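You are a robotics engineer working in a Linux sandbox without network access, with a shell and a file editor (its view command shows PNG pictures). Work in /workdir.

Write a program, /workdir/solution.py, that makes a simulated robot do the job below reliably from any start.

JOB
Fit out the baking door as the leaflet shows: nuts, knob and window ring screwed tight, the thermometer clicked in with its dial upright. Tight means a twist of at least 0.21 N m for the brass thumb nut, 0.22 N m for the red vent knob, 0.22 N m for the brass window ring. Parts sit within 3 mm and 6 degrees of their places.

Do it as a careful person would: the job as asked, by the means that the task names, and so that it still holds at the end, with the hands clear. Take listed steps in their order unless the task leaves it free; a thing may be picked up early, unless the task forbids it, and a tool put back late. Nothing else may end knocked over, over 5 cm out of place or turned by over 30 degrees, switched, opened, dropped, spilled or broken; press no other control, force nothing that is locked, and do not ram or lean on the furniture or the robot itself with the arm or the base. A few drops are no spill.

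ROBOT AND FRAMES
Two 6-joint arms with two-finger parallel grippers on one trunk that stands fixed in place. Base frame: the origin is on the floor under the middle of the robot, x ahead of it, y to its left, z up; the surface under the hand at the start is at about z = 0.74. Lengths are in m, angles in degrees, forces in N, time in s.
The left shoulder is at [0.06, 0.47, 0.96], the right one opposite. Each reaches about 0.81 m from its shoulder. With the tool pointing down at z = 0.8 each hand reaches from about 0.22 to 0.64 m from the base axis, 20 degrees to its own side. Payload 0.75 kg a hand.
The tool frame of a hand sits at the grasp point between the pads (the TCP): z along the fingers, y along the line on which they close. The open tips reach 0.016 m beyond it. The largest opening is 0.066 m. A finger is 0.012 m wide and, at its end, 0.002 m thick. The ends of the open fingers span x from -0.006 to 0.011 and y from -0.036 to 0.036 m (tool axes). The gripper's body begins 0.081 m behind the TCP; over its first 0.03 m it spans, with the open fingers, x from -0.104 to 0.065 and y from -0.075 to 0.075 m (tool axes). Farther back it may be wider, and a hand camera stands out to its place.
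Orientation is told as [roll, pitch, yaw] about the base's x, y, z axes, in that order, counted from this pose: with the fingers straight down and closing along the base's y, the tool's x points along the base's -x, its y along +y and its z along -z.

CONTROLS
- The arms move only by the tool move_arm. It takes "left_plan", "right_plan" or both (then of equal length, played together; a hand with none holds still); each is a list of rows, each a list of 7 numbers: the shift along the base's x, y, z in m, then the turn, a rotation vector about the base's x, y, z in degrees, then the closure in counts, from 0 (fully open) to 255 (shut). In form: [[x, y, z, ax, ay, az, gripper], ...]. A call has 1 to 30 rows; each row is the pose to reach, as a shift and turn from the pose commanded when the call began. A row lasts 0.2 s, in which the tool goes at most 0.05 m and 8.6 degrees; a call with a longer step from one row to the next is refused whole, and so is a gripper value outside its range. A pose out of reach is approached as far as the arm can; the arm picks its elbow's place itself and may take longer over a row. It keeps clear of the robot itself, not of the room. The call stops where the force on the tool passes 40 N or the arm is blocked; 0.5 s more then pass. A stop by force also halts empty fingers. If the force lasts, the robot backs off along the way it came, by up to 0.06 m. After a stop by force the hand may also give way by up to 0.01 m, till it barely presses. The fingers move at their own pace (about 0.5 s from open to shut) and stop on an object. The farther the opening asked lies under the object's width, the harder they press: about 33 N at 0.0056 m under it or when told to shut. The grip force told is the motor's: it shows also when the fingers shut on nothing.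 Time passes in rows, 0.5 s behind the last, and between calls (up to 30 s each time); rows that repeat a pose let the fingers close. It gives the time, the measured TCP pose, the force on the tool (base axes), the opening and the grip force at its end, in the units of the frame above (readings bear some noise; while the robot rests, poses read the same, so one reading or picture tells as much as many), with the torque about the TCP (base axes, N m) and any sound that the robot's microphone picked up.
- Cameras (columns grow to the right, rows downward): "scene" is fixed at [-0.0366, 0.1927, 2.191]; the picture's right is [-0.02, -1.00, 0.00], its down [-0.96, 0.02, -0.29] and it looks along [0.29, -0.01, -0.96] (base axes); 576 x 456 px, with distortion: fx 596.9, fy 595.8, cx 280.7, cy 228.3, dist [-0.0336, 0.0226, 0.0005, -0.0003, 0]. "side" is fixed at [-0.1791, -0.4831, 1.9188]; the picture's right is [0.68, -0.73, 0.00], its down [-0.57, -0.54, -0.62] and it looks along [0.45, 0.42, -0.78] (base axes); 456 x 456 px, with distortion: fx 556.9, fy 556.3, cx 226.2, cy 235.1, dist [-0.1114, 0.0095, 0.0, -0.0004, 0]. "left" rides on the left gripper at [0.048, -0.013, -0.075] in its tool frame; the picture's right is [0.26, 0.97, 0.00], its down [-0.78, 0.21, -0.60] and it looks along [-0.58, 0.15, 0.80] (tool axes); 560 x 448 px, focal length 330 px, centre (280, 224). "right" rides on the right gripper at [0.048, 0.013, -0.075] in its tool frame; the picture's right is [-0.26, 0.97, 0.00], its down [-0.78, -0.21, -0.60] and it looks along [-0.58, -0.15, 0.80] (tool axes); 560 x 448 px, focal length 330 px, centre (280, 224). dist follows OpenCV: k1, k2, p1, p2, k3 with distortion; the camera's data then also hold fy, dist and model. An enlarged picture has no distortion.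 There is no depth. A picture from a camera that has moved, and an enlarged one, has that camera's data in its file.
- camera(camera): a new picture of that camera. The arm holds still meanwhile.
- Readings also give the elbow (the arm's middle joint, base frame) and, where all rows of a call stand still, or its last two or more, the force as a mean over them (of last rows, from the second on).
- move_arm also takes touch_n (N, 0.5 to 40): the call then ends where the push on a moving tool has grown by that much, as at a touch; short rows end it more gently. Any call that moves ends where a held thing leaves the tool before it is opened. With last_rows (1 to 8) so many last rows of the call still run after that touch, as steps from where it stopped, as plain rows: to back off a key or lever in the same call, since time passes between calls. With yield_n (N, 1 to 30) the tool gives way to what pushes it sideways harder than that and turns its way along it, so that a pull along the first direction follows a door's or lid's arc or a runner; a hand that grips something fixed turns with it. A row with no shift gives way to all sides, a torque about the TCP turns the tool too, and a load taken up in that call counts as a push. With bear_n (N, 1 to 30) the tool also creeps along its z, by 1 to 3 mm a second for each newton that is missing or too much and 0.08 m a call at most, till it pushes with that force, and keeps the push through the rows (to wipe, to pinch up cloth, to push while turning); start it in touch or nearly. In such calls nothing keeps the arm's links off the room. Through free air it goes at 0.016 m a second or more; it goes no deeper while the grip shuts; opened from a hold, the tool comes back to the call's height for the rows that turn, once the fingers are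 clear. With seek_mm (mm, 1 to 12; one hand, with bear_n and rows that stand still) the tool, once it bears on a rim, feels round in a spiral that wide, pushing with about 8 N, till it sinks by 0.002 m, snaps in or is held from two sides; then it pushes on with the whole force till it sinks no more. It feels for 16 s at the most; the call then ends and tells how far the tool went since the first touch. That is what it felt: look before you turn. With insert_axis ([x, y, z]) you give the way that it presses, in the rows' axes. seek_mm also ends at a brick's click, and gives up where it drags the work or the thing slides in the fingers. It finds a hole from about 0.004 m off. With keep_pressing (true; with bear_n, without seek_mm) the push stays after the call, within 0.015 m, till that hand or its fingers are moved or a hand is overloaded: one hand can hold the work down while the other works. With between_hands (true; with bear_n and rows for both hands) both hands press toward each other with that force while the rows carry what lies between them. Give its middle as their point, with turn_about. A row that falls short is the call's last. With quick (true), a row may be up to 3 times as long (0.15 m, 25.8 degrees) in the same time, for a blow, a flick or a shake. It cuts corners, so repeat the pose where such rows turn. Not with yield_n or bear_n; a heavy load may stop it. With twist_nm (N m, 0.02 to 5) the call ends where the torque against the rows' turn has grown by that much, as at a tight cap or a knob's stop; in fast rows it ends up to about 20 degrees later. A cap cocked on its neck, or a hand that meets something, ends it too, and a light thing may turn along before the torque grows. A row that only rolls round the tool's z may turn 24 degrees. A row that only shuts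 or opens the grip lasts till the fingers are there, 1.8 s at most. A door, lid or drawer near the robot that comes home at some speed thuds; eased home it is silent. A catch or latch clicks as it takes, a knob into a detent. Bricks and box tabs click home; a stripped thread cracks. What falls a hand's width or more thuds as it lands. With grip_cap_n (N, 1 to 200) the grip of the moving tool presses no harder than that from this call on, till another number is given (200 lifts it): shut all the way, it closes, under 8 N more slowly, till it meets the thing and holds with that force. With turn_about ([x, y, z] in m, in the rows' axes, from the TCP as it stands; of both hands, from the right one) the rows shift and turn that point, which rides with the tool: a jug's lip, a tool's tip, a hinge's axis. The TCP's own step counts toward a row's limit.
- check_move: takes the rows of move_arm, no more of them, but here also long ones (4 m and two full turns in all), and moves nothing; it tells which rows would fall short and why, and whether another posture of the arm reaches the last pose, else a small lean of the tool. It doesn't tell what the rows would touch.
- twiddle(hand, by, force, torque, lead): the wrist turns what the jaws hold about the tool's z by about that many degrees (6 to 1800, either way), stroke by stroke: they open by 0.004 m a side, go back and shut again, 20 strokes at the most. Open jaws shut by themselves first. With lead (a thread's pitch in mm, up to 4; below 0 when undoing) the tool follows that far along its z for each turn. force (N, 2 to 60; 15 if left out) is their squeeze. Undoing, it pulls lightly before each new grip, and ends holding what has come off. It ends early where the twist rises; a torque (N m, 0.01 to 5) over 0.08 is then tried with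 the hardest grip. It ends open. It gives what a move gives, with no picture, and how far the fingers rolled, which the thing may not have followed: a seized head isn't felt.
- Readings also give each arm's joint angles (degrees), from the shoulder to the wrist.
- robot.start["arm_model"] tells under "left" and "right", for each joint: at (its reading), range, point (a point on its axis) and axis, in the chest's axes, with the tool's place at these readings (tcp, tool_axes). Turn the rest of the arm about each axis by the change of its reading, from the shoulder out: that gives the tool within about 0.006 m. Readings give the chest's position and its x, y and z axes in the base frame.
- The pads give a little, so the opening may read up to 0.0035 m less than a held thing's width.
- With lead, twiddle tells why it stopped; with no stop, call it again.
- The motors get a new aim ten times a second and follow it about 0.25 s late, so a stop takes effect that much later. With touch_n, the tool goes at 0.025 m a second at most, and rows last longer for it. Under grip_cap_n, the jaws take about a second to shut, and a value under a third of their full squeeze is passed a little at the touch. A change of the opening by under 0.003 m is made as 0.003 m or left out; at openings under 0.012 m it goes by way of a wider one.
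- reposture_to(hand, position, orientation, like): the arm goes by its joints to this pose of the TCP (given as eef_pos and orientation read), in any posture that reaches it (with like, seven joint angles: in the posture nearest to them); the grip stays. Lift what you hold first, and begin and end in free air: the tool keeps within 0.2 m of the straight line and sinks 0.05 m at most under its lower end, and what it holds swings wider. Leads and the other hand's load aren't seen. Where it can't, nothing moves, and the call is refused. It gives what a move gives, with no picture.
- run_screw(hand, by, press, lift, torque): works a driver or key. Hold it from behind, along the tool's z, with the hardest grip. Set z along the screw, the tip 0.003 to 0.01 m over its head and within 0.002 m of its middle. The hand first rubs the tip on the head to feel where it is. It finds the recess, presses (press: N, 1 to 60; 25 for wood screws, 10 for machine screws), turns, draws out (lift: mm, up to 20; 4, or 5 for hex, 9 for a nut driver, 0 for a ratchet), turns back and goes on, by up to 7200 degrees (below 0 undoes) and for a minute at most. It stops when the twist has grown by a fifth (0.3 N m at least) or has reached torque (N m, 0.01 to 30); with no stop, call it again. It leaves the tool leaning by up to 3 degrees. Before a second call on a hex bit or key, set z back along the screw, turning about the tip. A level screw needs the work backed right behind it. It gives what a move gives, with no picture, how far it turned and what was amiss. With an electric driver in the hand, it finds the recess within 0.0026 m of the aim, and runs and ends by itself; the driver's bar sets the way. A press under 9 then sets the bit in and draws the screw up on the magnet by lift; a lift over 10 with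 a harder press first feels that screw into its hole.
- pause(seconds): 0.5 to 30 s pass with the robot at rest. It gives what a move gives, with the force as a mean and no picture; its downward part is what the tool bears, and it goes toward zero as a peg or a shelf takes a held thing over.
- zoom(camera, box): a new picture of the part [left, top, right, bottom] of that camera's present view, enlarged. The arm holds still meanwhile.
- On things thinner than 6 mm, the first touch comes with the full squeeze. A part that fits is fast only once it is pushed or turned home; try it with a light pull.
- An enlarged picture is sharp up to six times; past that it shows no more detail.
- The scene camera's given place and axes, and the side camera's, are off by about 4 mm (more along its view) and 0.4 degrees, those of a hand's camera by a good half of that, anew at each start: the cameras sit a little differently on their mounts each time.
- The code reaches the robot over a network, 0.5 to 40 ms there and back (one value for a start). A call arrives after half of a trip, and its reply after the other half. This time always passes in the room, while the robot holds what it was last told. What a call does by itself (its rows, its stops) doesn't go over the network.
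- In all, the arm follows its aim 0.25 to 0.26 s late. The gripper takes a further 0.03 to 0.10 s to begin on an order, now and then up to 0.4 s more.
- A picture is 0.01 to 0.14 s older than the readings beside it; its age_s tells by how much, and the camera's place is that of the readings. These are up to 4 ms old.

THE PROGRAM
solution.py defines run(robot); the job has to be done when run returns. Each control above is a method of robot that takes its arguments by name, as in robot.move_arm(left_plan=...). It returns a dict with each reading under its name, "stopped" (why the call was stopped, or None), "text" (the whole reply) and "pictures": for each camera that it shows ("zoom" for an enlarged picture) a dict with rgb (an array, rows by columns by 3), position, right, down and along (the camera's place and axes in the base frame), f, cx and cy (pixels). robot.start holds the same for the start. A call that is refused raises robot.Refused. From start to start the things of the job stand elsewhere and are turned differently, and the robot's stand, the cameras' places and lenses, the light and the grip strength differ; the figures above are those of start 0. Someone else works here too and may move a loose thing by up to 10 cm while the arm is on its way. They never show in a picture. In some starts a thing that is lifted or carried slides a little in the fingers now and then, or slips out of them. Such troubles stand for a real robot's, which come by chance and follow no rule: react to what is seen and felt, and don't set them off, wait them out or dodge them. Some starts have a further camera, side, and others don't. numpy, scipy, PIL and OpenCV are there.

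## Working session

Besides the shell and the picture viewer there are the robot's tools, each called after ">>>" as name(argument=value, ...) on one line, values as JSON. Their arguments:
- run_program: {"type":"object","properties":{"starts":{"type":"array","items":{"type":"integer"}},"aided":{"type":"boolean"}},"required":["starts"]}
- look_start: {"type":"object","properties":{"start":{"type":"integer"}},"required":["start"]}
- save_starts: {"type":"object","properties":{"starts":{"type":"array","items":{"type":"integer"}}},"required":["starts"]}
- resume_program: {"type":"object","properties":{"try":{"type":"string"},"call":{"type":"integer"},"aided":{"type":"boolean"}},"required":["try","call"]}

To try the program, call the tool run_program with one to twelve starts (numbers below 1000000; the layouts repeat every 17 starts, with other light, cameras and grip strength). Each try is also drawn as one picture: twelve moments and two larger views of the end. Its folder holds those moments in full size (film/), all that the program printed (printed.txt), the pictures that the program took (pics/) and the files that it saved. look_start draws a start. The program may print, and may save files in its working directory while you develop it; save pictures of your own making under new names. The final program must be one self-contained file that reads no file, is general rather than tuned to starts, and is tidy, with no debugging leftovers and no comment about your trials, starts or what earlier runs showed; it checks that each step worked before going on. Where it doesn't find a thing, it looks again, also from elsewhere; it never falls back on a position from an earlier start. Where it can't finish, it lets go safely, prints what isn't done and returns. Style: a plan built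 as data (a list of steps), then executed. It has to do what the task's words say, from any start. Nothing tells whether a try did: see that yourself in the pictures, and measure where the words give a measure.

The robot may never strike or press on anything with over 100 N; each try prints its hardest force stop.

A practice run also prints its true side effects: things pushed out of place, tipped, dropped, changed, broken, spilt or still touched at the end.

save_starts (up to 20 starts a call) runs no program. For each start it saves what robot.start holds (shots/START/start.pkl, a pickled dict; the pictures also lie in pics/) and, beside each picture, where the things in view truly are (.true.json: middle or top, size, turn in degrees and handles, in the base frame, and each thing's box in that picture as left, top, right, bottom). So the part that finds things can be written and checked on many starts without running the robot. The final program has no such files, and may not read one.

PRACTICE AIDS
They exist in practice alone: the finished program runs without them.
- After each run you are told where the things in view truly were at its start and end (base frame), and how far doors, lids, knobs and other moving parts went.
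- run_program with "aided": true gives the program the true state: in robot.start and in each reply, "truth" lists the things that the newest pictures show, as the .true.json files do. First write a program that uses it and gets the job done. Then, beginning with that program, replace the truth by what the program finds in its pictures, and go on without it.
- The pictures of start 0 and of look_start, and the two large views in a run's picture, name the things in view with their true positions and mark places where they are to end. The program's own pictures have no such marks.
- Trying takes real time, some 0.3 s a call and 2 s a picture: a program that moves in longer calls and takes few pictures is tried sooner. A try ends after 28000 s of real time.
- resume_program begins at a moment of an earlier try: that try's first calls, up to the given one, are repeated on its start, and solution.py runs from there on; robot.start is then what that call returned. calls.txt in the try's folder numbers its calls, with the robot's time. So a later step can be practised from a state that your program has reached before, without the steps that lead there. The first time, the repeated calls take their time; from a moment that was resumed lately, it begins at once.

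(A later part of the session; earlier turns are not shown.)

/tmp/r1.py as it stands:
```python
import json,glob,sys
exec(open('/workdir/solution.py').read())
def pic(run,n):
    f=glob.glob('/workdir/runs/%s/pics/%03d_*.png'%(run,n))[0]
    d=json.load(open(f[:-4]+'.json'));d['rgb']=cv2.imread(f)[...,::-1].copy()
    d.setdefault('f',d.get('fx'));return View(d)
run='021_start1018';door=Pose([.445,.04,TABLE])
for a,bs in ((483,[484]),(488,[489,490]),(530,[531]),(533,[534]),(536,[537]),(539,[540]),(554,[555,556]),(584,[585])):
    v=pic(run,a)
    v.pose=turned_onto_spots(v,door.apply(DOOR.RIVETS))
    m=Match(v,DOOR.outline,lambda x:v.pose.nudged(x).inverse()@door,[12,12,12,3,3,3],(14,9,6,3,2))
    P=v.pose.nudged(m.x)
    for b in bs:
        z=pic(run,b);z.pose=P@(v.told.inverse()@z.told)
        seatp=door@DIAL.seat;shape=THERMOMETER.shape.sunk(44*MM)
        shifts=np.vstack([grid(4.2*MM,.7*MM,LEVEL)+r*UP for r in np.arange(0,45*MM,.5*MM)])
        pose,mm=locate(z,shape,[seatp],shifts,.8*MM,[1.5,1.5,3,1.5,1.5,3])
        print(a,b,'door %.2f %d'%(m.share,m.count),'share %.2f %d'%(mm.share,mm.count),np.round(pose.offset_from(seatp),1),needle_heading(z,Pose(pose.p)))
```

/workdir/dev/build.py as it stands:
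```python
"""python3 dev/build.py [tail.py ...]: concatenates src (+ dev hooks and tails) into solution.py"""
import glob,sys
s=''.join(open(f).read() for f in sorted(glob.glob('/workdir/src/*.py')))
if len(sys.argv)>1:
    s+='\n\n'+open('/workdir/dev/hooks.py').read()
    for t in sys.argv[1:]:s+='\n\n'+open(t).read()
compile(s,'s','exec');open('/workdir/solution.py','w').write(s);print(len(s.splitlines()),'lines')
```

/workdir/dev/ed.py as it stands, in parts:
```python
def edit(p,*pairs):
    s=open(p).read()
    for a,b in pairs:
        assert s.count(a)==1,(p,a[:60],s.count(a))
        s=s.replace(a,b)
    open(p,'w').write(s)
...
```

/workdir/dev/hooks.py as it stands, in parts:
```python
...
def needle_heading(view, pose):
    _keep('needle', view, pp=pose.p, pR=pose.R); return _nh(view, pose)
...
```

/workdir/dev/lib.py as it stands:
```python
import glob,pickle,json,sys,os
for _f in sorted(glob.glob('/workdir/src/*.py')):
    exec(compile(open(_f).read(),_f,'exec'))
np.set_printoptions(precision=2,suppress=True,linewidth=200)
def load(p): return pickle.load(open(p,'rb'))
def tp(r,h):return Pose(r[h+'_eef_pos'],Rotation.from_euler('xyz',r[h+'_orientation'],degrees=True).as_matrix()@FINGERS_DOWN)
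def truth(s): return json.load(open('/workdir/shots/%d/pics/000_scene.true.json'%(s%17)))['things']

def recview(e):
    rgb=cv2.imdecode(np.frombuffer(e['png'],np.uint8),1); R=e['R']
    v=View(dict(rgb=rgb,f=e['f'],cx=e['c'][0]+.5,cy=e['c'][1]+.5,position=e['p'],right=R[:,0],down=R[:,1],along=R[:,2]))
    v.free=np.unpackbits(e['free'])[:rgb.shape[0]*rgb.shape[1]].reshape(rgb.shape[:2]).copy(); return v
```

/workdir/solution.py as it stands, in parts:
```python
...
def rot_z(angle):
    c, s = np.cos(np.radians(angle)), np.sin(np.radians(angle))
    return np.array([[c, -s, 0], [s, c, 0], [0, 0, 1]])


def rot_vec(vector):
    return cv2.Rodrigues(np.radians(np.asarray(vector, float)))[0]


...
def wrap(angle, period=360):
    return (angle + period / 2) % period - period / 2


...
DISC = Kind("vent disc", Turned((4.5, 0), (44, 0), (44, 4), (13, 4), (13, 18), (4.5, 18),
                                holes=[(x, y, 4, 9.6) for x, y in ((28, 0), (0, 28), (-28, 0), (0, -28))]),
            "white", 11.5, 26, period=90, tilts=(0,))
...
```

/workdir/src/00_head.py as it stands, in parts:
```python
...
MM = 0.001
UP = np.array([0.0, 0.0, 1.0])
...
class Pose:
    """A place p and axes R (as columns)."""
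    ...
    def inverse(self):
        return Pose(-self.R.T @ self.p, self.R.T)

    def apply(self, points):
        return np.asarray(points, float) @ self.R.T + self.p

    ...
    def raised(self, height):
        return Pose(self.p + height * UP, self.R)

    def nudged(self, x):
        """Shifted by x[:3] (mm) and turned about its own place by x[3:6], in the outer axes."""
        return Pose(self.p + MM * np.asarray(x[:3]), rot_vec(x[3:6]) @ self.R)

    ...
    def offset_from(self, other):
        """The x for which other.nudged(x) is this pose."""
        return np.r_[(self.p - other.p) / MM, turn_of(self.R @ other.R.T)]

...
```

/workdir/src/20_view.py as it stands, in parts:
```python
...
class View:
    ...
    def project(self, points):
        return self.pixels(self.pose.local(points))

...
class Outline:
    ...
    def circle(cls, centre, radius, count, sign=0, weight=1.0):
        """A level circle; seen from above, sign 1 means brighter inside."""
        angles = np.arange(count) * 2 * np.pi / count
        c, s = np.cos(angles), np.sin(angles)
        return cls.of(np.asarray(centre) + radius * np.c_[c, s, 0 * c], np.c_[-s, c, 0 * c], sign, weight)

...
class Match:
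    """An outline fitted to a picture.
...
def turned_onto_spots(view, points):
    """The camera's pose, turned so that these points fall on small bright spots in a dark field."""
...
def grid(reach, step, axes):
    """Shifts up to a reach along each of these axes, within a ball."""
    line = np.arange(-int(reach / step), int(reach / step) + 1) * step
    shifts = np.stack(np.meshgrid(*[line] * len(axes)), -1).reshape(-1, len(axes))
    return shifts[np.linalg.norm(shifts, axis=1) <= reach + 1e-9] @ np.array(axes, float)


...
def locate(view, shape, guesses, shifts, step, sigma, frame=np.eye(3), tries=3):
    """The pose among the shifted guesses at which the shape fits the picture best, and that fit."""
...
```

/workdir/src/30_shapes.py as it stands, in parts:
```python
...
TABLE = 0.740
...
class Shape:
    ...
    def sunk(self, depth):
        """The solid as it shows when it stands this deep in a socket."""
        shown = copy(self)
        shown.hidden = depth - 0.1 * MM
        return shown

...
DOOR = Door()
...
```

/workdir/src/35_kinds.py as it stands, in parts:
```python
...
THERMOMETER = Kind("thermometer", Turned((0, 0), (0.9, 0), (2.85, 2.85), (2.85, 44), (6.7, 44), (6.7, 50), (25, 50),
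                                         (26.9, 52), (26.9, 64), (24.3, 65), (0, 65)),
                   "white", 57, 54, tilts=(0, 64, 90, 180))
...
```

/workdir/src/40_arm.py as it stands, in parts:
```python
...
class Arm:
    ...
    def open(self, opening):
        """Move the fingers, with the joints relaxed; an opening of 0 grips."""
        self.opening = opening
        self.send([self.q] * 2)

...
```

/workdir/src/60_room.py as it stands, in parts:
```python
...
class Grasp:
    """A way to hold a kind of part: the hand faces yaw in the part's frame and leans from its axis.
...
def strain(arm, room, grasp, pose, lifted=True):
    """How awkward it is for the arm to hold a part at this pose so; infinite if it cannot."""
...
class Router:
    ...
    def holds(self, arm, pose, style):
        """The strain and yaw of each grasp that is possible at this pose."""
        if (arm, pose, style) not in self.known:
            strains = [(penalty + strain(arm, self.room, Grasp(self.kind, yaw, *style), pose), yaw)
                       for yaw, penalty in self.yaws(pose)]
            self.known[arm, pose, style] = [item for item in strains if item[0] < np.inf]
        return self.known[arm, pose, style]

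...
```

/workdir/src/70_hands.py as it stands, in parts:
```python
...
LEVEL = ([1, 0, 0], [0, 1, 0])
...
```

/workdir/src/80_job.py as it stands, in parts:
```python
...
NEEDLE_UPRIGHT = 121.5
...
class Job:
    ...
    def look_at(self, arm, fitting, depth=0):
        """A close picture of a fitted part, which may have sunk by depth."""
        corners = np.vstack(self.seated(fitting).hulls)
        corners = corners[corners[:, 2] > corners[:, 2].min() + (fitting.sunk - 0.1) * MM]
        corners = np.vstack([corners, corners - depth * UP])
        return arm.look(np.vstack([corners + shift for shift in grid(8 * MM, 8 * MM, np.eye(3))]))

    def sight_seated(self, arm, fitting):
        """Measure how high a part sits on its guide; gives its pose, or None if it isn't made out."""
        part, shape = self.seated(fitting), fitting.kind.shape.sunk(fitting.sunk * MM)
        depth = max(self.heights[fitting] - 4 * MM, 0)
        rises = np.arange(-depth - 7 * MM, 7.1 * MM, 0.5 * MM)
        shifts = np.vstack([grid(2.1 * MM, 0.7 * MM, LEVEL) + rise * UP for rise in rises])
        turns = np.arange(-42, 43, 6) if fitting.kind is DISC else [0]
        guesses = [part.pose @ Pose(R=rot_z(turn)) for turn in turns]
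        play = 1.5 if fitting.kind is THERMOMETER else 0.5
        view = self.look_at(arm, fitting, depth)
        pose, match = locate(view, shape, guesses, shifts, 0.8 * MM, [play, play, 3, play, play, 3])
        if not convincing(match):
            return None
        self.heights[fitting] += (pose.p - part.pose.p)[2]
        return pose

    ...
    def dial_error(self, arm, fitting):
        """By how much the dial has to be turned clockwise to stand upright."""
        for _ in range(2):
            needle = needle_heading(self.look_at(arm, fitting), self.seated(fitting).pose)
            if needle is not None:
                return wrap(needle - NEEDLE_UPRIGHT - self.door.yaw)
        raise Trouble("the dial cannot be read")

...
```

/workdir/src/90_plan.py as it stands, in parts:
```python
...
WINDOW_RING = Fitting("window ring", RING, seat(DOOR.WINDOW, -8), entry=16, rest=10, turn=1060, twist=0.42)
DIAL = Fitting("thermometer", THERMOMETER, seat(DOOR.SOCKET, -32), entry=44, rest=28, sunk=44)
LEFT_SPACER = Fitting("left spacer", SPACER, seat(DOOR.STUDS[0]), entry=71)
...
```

```bash
cd /workdir && export OMP_NUM_THREADS=1 && cat > /tmp/r2.py <<'E'
exec(open('/tmp/r1.py').read().split("run='021")[0])
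run='021_start1018';door=Pose([.445,.04,TABLE])
ims=[]
for a,bs in ((488,[490,509,510]),(530,[531]),(533,[534]),(536,[537]),(539,[540]),(554,[555,570,575,579]),(584,[585]),(605,[606,607])):
    v=pic(run,a)
    v.pose=turned_onto_spots(v,door.apply(DOOR.RIVETS))
    m=Match(v,DOOR.outline,lambda x:v.pose.nudged(x).inverse()@door,[12,12,12,3,3,3],(14,9,6,3,2))
    P=v.pose.nudged(m.x)
    for b in bs:
        z=pic(run,b);z.pose=P@(v.told.inverse()@z.told)
        seatp=door@DIAL.seat;shape=THERMOMETER.shape.sunk(44*MM)
        shifts=np.vstack([grid(14*MM,1*MM,LEVEL)+r*UP for r in np.arange(-4*MM,45*MM,1*MM)])
        pose,mm=locate(z,shape,[seatp],shifts,1*MM,[3,3,3,4,4,3])
        top=pose.apply(.065*UP)
        print(a,b,'door %.2f %d'%(m.share,m.count),'share %.2f %d'%(mm.share,mm.count),np.round(pose.offset_from(seatp),1),'top',np.round((top-seatp.apply(.065*UP))/MM,1),needle_heading(z,Pose(top-.065*UP)),needle_heading(z,seatp.raised(.0267)))
E
python3 /tmp/r2.py
```

```text
488 490 door 0.63 71 share 0.85 122 [ 0.2  0.2 26.7 -0.1 -1.3  0. ] top [-1.3  0.4 26.7] -60.5616126814647 -60.44752520773167
488 509 door 0.63 71 share 0.40 58 [-1.4 -3.3 27.7  0.5  1.   0. ] top [-0.2 -3.9 27.7] 125.90011895570466 125.80674353798206
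488 510 door 0.63 71 share 0.33 48 [-0.1 -4.4 26.8  0.1 -0.2 -0. ] top [-0.3 -4.5 26.8] 125.85789324201413 125.87345818844331
530 531 door 0.49 110 share 0.48 75 [ 5.2 -6.2 22.1  3.1  0.8 -0. ] top [ 6.1 -9.7 22. ] 118.9708636002673 None
533 534 door 0.46 99 share 0.90 133 [ 0.5 -0.6 28.3  5.1  2.   0. ] top [ 2.8 -6.4 28. ] 119.98177315864157 119.96875423550789
536 537 door 0.66 118 share 0.73 108 [ 0.3 -0.3 29.   5.2  1.6 -0. ] top [ 2.1 -6.2 28.7] 117.90642660263146 117.94182299636816
539 540 door 0.47 188 share 0.89 133 [ 0.  -0.9 28.6  4.8  2.1  0. ] top [ 2.4 -6.3 28.3] 123.19509920226199 None
554 555 door 0.64 71 share 0.83 119 [ 0.6 -0.3 28.9  5.2  1.8 -0. ] top [ 2.7 -6.2 28.6] 117.90454516777604 117.85539343008058
554 570 door 0.64 71 share 0.39 56 [ 4.5  0.9 27.9  1.6  0.3  0. ] top [ 4.9 -0.9 27.9] 118.00102578555924 118.02810962281542
554 575 door 0.64 71 share 0.42 61 [ 2.4  5.7 26.5 -0.9  1.7 -0. ] top [ 4.3  6.7 26.5] 126.8505572331955 126.86897309409346
554 579 door 0.64 71 share 0.46 67 [ 3.9  3.4 27.  -1.5  0.9 -0. ] top [ 4.9  5.1 26.9] 120.42562732734451 120.42346168075407
584 585 door 0.37 69 share 0.54 78 [ 2.6  0.1 28.5 -1.9  2.2  0. ] top [ 5.1  2.3 28.4] 121.05129983913132 121.08912184840743
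605 606 door 0.61 70 share 0.80 115 [ 0.4 -0.   1.7  0.2 -0.1 -0. ] top [ 0.3 -0.3  1.7] 123.29078684388296 None
605 607 door 0.61 70 share 0.80 115 [ 0.4 -0.   1.6  0.2 -0.1 -0. ] top [ 0.3 -0.3  1.6] 123.27373067669609 None
```

```bash
cd /workdir && export OMP_NUM_THREADS=1 && cp -r src /tmp/src_021 && python3 - <<'E'
exec(open('/workdir/dev/ed.py').read())
edit('src/80_job.py',
('''        turns = np.arange(-42, 43, 6) if fitting.kind is DISC else [0]
        guesses = [part.pose @ Pose(R=rot_z(turn)) for turn in turns]
        play = 1.5 if fitting.kind is THERMOMETER else 0.5
''','''        turns, play = grid(42 * (fitting.kind is DISC), 6, [UP]), 0.5
        if fitting.kind is THERMOMETER:  # it can lean until it is clicked in
            turns, play = grid(5.7, 2.5, LEVEL), 1.5
        guesses = [part.pose @ Pose(R=rot_vec(turn)) for turn in turns]
'''),
('''        for _ in range(2):
            needle = needle_heading(self.look_at(arm, fitting), self.seated(fitting).pose)
            if needle is not None:
                return wrap(needle - NEEDLE_UPRIGHT - self.door.yaw)
''','''        pose = self.seated(fitting).pose
        for _ in range(3):
            needle = needle_heading(self.look_at(arm, fitting), pose)
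            if needle is not None:
                return wrap(needle - NEEDLE_UPRIGHT - self.door.yaw)
            pose = self.sight_seated(arm, fitting) or pose
'''))
edit('src/60_room.py',
('''            strains = [(penalty + strain(arm, self.room, Grasp(self.kind, yaw, *style), pose), yaw)
''','''            blind = self.kind is THERMOMETER and -50 < style[0] < -10  # the dial hides how the stem points
            strains = [(penalty + 25 * blind + strain(arm, self.room, Grasp(self.kind, yaw, *style), pose), yaw)
'''))
edit('src/90_plan.py',('entry=44, rest=28, sunk=44','entry=44, rest=30, sunk=44'))
E
python3 dev/build.py; awk 'length>120' solution.py; diff /tmp/solution_021.py solution.py | wc -l
cat > /tmp/r3.py <<'E'
exec(open('/tmp/r1.py').read().split("run='021")[0])
import time,os,re
print(grid(42,6,[UP]).shape,grid(0,6,[UP]),grid(5.7,2.5,LEVEL).shape, np.allclose(rot_vec(grid(42,6,[UP])[0]),rot_z(-42)))
def seated(z,door,h,new):
    seatp=(door@DIAL.seat).raised(h);shape=THERMOMETER.shape.sunk(44*MM)
    depth=max(h-4*MM,0);rises=np.arange(-depth-7*MM,7.1*MM,.5*MM)
    shifts=np.vstack([grid(2.1*MM,.7*MM,LEVEL)+r*UP for r in rises])
    g=[seatp@Pose(R=rot_vec(t)) for t in grid(5.7*new,2.5,LEVEL)]
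    pose,m=locate(z,shape,g,shifts,.8*MM,[1.5,1.5,3,1.5,1.5,3])
    return '%.2f/%3d %s'%(m.share,m.count,np.round(pose.offset_from(door@DIAL.seat)[:5],1))
for run,door,pairs in (('021_start1018',Pose([.445,.04,TABLE]),((483,484,26),(488,489,26),(530,531,26),(533,534,26),(536,537,26),(539,540,26),(554,555,26),(584,585,26),(605,606,0))),
    ('021_start1003',Pose([.395,.19,TABLE]),((457,458,26),(461,462,26),(484,485,26),(506,507,0)))):
  for a,b,h in pairs:
    v=pic(run,a)
    v.pose=turned_onto_spots(v,door.apply(DOOR.RIVETS))
    m=Match(v,DOOR.outline,lambda x:v.pose.nudged(x).inverse()@door,[12,12,12,3,3,3],(14,9,6,3,2))
    z=pic(run,b);z.pose=v.pose.nudged(m.x)@(v.told.inverse()@z.told)
    o=seated(z,door,h*MM,0);t=time.time();n=seated(z,door,h*MM,1)
    print(run[-4:],b,'old',o,'new',n,'%.1fs'%(time.time()-t))
E
python3 /tmp/r3.py; cat dev/h3.py | head -50
```

```text
2096 lines
27
(15, 3) [[0. 0. 0.]] (21, 3) True
1018 484 old 0.84/ 86 [ 0.   0.1 26.6 -0.4 -0.8] new 0.86/ 88 [ 0.3 -0.6 26.4 -0.8 -1. ] 1.2s
1018 489 old 0.84/121 [-0.   0.3 26.7 -0.1 -1.1] new 0.84/121 [-0.   0.3 26.7 -0.1 -1.1] 1.1s
1018 531 old 0.30/ 46 [-0.1 -2.  31.2  0.8  0.3] new 0.87/135 [-0.4 -0.1 29.1  5.2  1.9] 1.2s
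1018 534 old 0.23/ 34 [ 0.1 -2.3 33.8  0.2 -0.1] new 0.84/125 [ 0.3 -0.3 28.9  5.2  2.1] 1.1s
1018 537 old 0.14/ 21 [-0.1 -2.2 30.3 -0.1  0.1] new 0.74/110 [ 0.3 -0.2 29.   5.3  1.5] 1.0s
1018 540 old 0.28/ 42 [ 1.5 -1.4 31.   1.1  0.4] new 0.89/134 [-0.1 -0.5 29.   5.   2.2] 1.0s
1018 555 old 0.21/ 30 [ 1.8 -1.9 27.6 -0.1  0. ] new 0.83/120 [ 0.7 -0.1 28.9  5.4  1.7] 1.0s
1018 585 old 0.34/ 48 [ 1.4  1.9 29.7  0.1  0.2] new 0.88/127 [ 0.4  0.4 27.8 -1.6  4.2] 1.0s
1018 606 old 0.80/115 [ 0.4 -0.   1.6  0.2 -0.1] new 0.81/118 [-0.3  0.1  1.6  0.3  0.5] 0.4s
1003 458 old 0.62/ 82 [ 2.1 -0.9 15.6 -1.   0.3] new 0.62/ 82 [ 2.1 -0.9 15.6 -1.   0.3] 0.9s
1003 462 old 0.35/ 50 [ 1.2  1.8 14.1 -0.2  0.3] new 0.55/ 78 [ 1.   1.  11.5 -0.1  2.3] 0.7s
1003 485 old 0.65/ 93 [ 3.4  0.5 12.6 -1.2 -1. ] new 0.56/ 80 [ 0.5  1.2 13.  -0.3  2.2] 0.7s
1003 507 old 0.32/ 46 [ 1.6  1.6 -4.3  0.2  0.5] new 0.53/ 76 [ 2.6 -0.2 -8.  -0.4  2.2] 0.3s
"""python3 dev/h3.py layouts seeds: plans for parts that have fallen over"""
exec(open('/workdir/dev/h1.py').read().split("if __name__")[0])
def fallen(j,p,tilt,rng):
    for _ in range(50):
        place=np.r_[p.centre[:2]+rot_z(rng.uniform(0,360))[:2,0]*rng.uniform(0,.06),TABLE];q=Part(p.kind,p.kind.resting(place,rng.uniform(0,360),tilt));pts=np.vstack(q.hulls);pts[:,2]=TABLE+.001
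        if j.room(p).intrusion(pts,1)<0: return q.pose
    return None
def legs(j,f,part):
    s=''
    for leg in range(5):
        cost,*l=Router(j.arms,j.room(part),f.kind).route(part.pose,f.seat,j.door)
        if cost==np.inf:return s+' INF%s y%.0f'%((part.centre[:2]*1e3).round(),heading(part.pose.R[:,2]))
        arm,g,t,last=l;s+=' %.0f%s%d'%(cost,arm.side[0],g.lean)
        if last:return s
        part.pose=t
    return s+' LOOP'
if __name__=='__main__':
  for L in eval(sys.argv[1]):
    for seed in eval(sys.argv[2]):
        t=time.time();j=make(L,seed);rng=np.random.default_rng(seed+L*7);out=[]
        for step in PLAN:
            if step[0] is not Job.fit:continue
            f=step[1];part=j.parts(f.kind)[0];p0=part.pose
            if f in eval(sys.argv[3]):
                for tilt in [x for x in f.kind.tilts[1:] if x!=64]:
                    part.pose=p0;q=fallen(j,part,tilt,rng)
                    if q: part.pose=q;out.append('%s t%d%s'%(f.name.split()[-1],tilt,legs(j,f,part)))
            j.loose.remove(part);j.heights[f]=0
        print(L,seed,'%.0fs'%(time.time()-t),'; '.join(out),flush=True)
```

```bash
cd /workdir && export OMP_NUM_THREADS=1 && cat > /tmp/r4.py <<'E'
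exec(open('/tmp/r3.py').read().split("for run,door,pairs")[0])
run,door='021_start1003',Pose([.395,.19,TABLE]);ims=[]
for a,b,h in ((457,458,26),(461,462,26),(484,485,26),(506,507,0)):
    v=pic(run,a)
    v.pose=turned_onto_spots(v,door.apply(DOOR.RIVETS));best=None
    for st in grid(12,12,np.eye(6)[:3]):
        m=Match(v,DOOR.outline,lambda x:v.pose.nudged(x).inverse()@door,[12,12,12,3,3,3],(14,9,6,3,2),st)
        if best is None or m.count>best.count:best=m
    m=best
    z=pic(run,b);z.pose=v.pose.nudged(m.x)@(v.told.inverse()@z.told)
    print(b,'door %.2f %d'%(m.share,m.count),np.round(m.x,1),'old',seated(z,door,h*MM,0),'new',seated(z,door,h*MM,1))
    im=v.rgb.copy();v.pose=v.pose.nudged(m.x)
    for q,g in zip(v.project(door.apply(m.rows[:,:3])),m.good):cv2.circle(im,tuple(int(x) for x in q),1,(0,255,0) if g else (255,0,0),-1)
    ims.append(im)
cv2.imwrite('/tmp/a.png',np.vstack([np.hstack(ims[:2]),np.hstack(ims[2:])])[...,::-1])
E
python3 /tmp/r4.py; cat dev/h1.py
```

```text
(15, 3) [[0. 0. 0.]] (21, 3) True
458 door 0.46 99 [ 7.1  3.9 -8.  -1.6 -0.1 -2.1] old 0.62/ 82 [ 2.1 -0.9 15.6 -1.   0.3] new 0.62/ 82 [ 2.1 -0.9 15.6 -1.   0.3]
462 door 0.43 80 [ 1.5 10.3 -8.5 -3.  -0.6 -1.1] old 0.35/ 50 [ 1.2  1.8 14.1 -0.2  0.3] new 0.55/ 78 [ 1.   1.  11.5 -0.1  2.3]
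485 door 0.44 82 [-1.3  9.4 -6.8 -2.6 -1.1 -0.8] old 0.65/ 93 [ 3.4  0.5 12.6 -1.2 -1. ] new 0.56/ 80 [ 0.5  1.2 13.  -0.3  2.2]
507 door 0.42 78 [ 4.3  9.4 -8.9 -2.4 -1.  -2.6] old 0.32/ 46 [ 1.6  1.6 -4.3  0.2  0.5] new 0.53/ 76 [ 2.6 -0.2 -8.  -0.4  2.2]
"""python3 dev/h1.py layouts seeds [move]: plans the whole job with random arm errors"""
exec(open('/workdir/dev/lib.py').read())
import time
SC=load('/workdir/dev/scenes.pkl')
class A:
    def __init__(s,side,rng):
        s.side=side;s.outward=1 if side=='left' else -1;s.shoulder=np.array([.06,.47*s.outward,.96])
        s.nominal=Chain(s.shoulder);s.chain=Chain(s.shoulder,np.clip(rng.normal(size=16),-1.8,1.8)*np.array([1.2,1.2,1.2,3.5,3.5,3.5,3,3,3,.4,.4,1,1,.3,.3,.3]))
def make(L,seed,move=False):
    rng=np.random.default_rng(seed*100+L);sc=SC[L];j=Job.__new__(Job);j.arms=[A(s,rng) for s in('left','right')]
    j.door=Pose(*sc['door']).nudged([*rng.normal(size=2)*2,0,0,0,rng.normal()*.5]);j.leaflet=sc['leaflet'];j.holders=[Part(HOLDERS[k],Pose(p,R)) for k,p,R in sc['holders']]
    j.loose=[Part(KINDS[k],Pose(p,R).nudged([*rng.normal(size=2)*1.5,0,0,0,0])) for k,p,R in sc['parts']];j.heights={};j.mishaps=[];j.load=None
    T=truth(L);d=[t for t in T if 'door' in t['name']][0];sh=np.r_[np.array(d['centre'][:2])-sc['door'][0][:2],0]
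    j.door=j.door.shifted(sh);j.leaflet=[h+sh for h in j.leaflet]
    for p in j.holders+j.loose:p.pose=p.pose.shifted(sh)
    if move:
        for p in j.loose:
            for _ in range(30):
                d=rot_z(rng.uniform(0,360))[:,0]*rng.uniform(.04,.1);q=Part(p.kind,p.pose.shifted(d));pts=np.vstack([skin(h,.006) if len(h)==8 else h for h in q.hulls]);pts[:,2]=TABLE+.001
                if (p.pose.tilt>20 or p.kind is not THERMOMETER) and j.room(p).intrusion(pts,2)<0 and .22<q.centre[0]<.72 and abs(q.centre[1])<.66: p.pose=q.pose;break
    return j
def plan(j,verbose=False):
    out=[]
    for step in PLAN:
        if len(step)<2 or not isinstance(step[1],Fitting): continue
        f=step[1]
        if step[0] is Job.fit:
            part=None
            for leg in range(4):
                routes=[(Router(j.arms,j.room(p),f.kind).route(p.pose,f.seat,j.door),p) for p in ([part] if part else j.parts(f.kind))]
                (cost,*l),part=min(routes,key=lambda r:r[0][0])
                if cost==np.inf: out.append('%s:INF%s'%(f.name,(part.centre[:2]*1e3).round()));break
                arm,g,t,last=l
                if verbose or cost>70 and leg==0: out.append('%s:%.0f%s %d/%d%s'%(f.name,cost,arm.side[0],g.yaw,g.lean,'' if last else '>'))
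                if last:break
                part.pose=t
            else: out.append(f.name+':LOOP')
            j.loose.remove(part);j.heights[f]=0.006 if f.twist else .02 if f is DIAL else 0
        elif step[0] is Job.click:
            try:
                arm,g=pressing_grasp(j.arms,j.room(f),f.kind,(j.seated(f).pose,j.door@f.seat));out.append('press %s %d/%d q %s'%(arm.side[0],g.yaw,g.lean,arm.chain.joints(g.tool(j.seated(f).pose)).round()))
            except Trouble: out.append('press INF')
        else:
            try:
                arm,g,span=turning_grasp(j.arms,j.room(f),f.kind,j.seated(f).pose)
                if verbose or span<70: out.append('turn %s:%s lean %d span %d q3 %.0f'%(f.name,arm.side[0],g.lean,span,min(arm.chain.joints(replace(g,yaw=g.yaw-a).tool(j.seated(f).pose))[2] for a in (0,span/2,span))))
            except Trouble: out.append('turn %s:INF'%f.name)
            j.heights[f]=0
    return out
if __name__=='__main__':
    for L in eval(sys.argv[1]):
        for seed in eval(sys.argv[2]):
            t=time.time();r=plan(make(L,seed,len(sys.argv)>3 and sys.argv[3]=='m'),len(sys.argv)>3 and sys.argv[3]=='v');print(L,seed,'%.0fs'%(time.time()-t),'; '.join(r),flush=True)
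```

View /tmp/a.png

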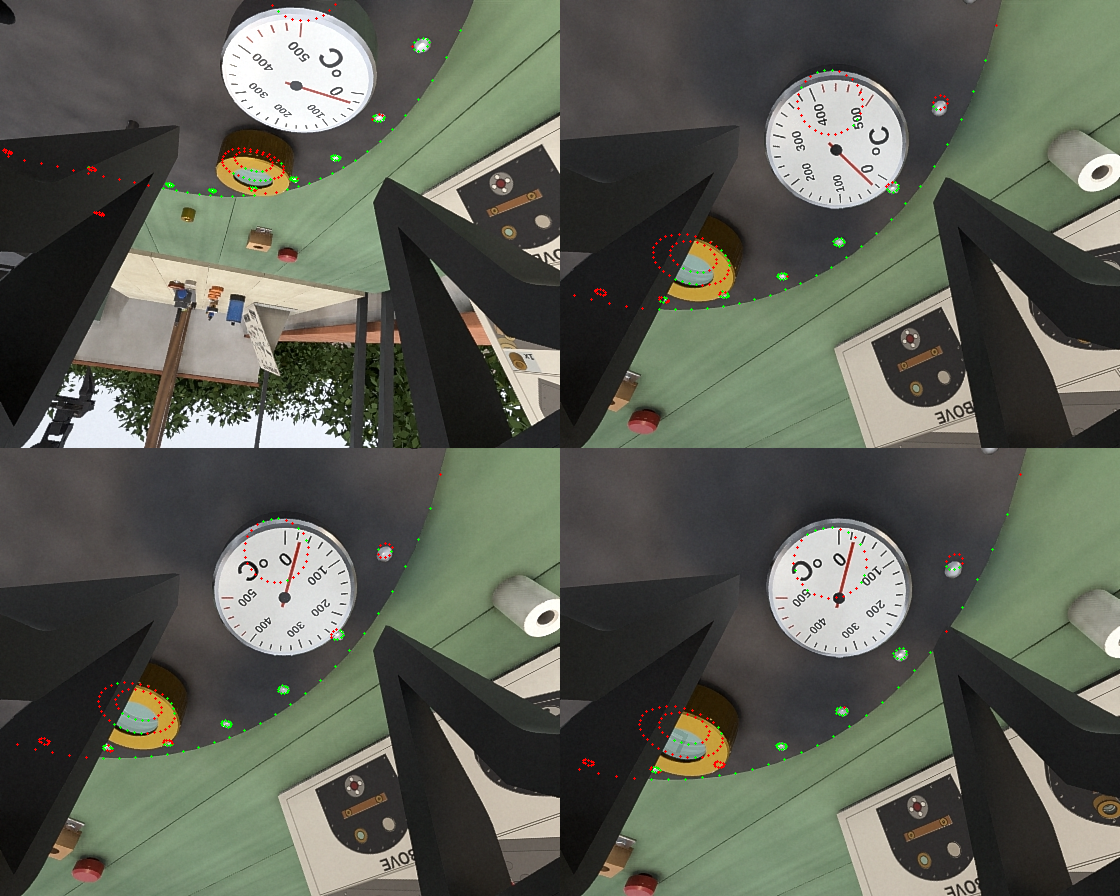

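```bash
cd /workdir && export OMP_NUM_THREADS=1 && (timeout 400 python3 dev/h1.py "[0,1,7,11]" "[1]" m 2>&1 | cut -c1-260) & (cd /workdir; OMP_NUM_THREADS=1 timeout 300 python3 dev/fake.py 0 2>&1 | tail -8 | cut -c1-200); wait; cd /workdir; python3 dev/build.py; python3 -m py_compile solution.py; cp solution.py /tmp/solution_022.py; diff /tmp/solution_021.py solution.py
```

```text
left 30;left 1;right 25;left 20;left 14;left 18;left 30;left 6;left 23;left 8;left 26;left 30;left 5;left 20;left 25;left 22;left 30;calibrate left: the left camera could not make out the door and the
left 15;left 3;right 2;right 3;left 30;left 1;right 3;left 20;left 14;left 18;left 30;left 6;left 23;left 8;left 26;left 30;left 5;left 20;left 25;left 22;left 30;calibrate left: the left camera could
left 15;left 3;right 2;right 3;left 30;left 1;right 3;left 20;left 14;left 18;left 30;left 6;left 23;left 8;left 26;left 30;left 5;left 20;left 25;left 22;left 30;calibrate left: the left camera could
left 15;left 3;right 2;right 3;left 30;left 1;right 3;left 20;left 14;left 18;left 30;left 6;left 23;left 8;left 26;left 30;left 5;left 20;left 25;left 22;left 30;calibrate left: the left camera could
left 15;left 3;right 2;right 3;left 30;left 1;right 3;left 20;left 14;left 18;left 30;left 6;left 23;left 8;left 26;left 30;left 5;left 20;left 25;left 22;left 30;calibrate left: the left camera could
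left 15;left 3;right 2;right 3;left 30;left 1;right 3;left 20;left 14;left 18;left 30;left 6;left 23;left 8;left 26;left 30;left 5;left 20;left 25;left 22;left 30;calibrate left: the left camera could
left 15;left 3;right 2;right 3;left 30;left 1;right 3;Not done: calibrate left; calibrate right; fit sight glass; fit bush; fit window ring; screw window ring; fit thermometer; turn upright thermomete
0 1 26s press l 330/0 q [-26.  33.  89.  -2.  59.  -2.]
1 1 24s sight glass:106r 105/48; thermometer:70l 270/90>; press l 330/0 q [-27.  36.  90.  -3.  56.   1.]; handle bar:85l 0/0
7 1 22s press l 310/12 q [-45.  52.  60.  -7.  64.   4.]
11 1 24s window ring:93r 120/24>; turn window ring:l lean 42 span 25 q3 45; press l 320/12 q [-31.  54.  54.   1.  61.   3.]
2096 lines
1256c1256,1257
<             strains = [(penalty + strain(arm, self.room, Grasp(self.kind, yaw, *style), pose), yaw)
---
>             blind = self.kind is THERMOMETER and -50 < style[0] < -10  # the dial hides how the stem points
>             strains = [(penalty + 25 * blind + strain(arm, self.room, Grasp(self.kind, yaw, *style), pose), yaw)
1784,1786c1785,1788
<         turns = np.arange(-42, 43, 6) if fitting.kind is DISC else [0]
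<         guesses = [part.pose @ Pose(R=rot_z(turn)) for turn in turns]
<         play = 1.5 if fitting.kind is THERMOMETER else 0.5
---
>         turns, play = grid(42 * (fitting.kind is DISC), 6, [UP]), 0.5
>         if fitting.kind is THERMOMETER:  # it can lean until it is clicked in
>             turns, play = grid(5.7, 2.5, LEVEL), 1.5
>         guesses = [part.pose @ Pose(R=rot_vec(turn)) for turn in turns]
1946,1947c1948,1950
<         for _ in range(2):
<             needle = needle_heading(self.look_at(arm, fitting), self.seated(fitting).pose)
---
>         pose = self.seated(fitting).pose
>         for _ in range(3):
>             needle = needle_heading(self.look_at(arm, fitting), pose)
1949a1953
>             pose = self.sight_seated(arm, fitting) or pose
2023c2027
< DIAL = Fitting("thermometer", THERMOMETER, seat(DOOR.SOCKET, -32), entry=44, rest=28, sunk=44)
---
> DIAL = Fitting("thermometer", THERMOMETER, seat(DOOR.SOCKET, -32), entry=44, rest=30, sunk=44)
```

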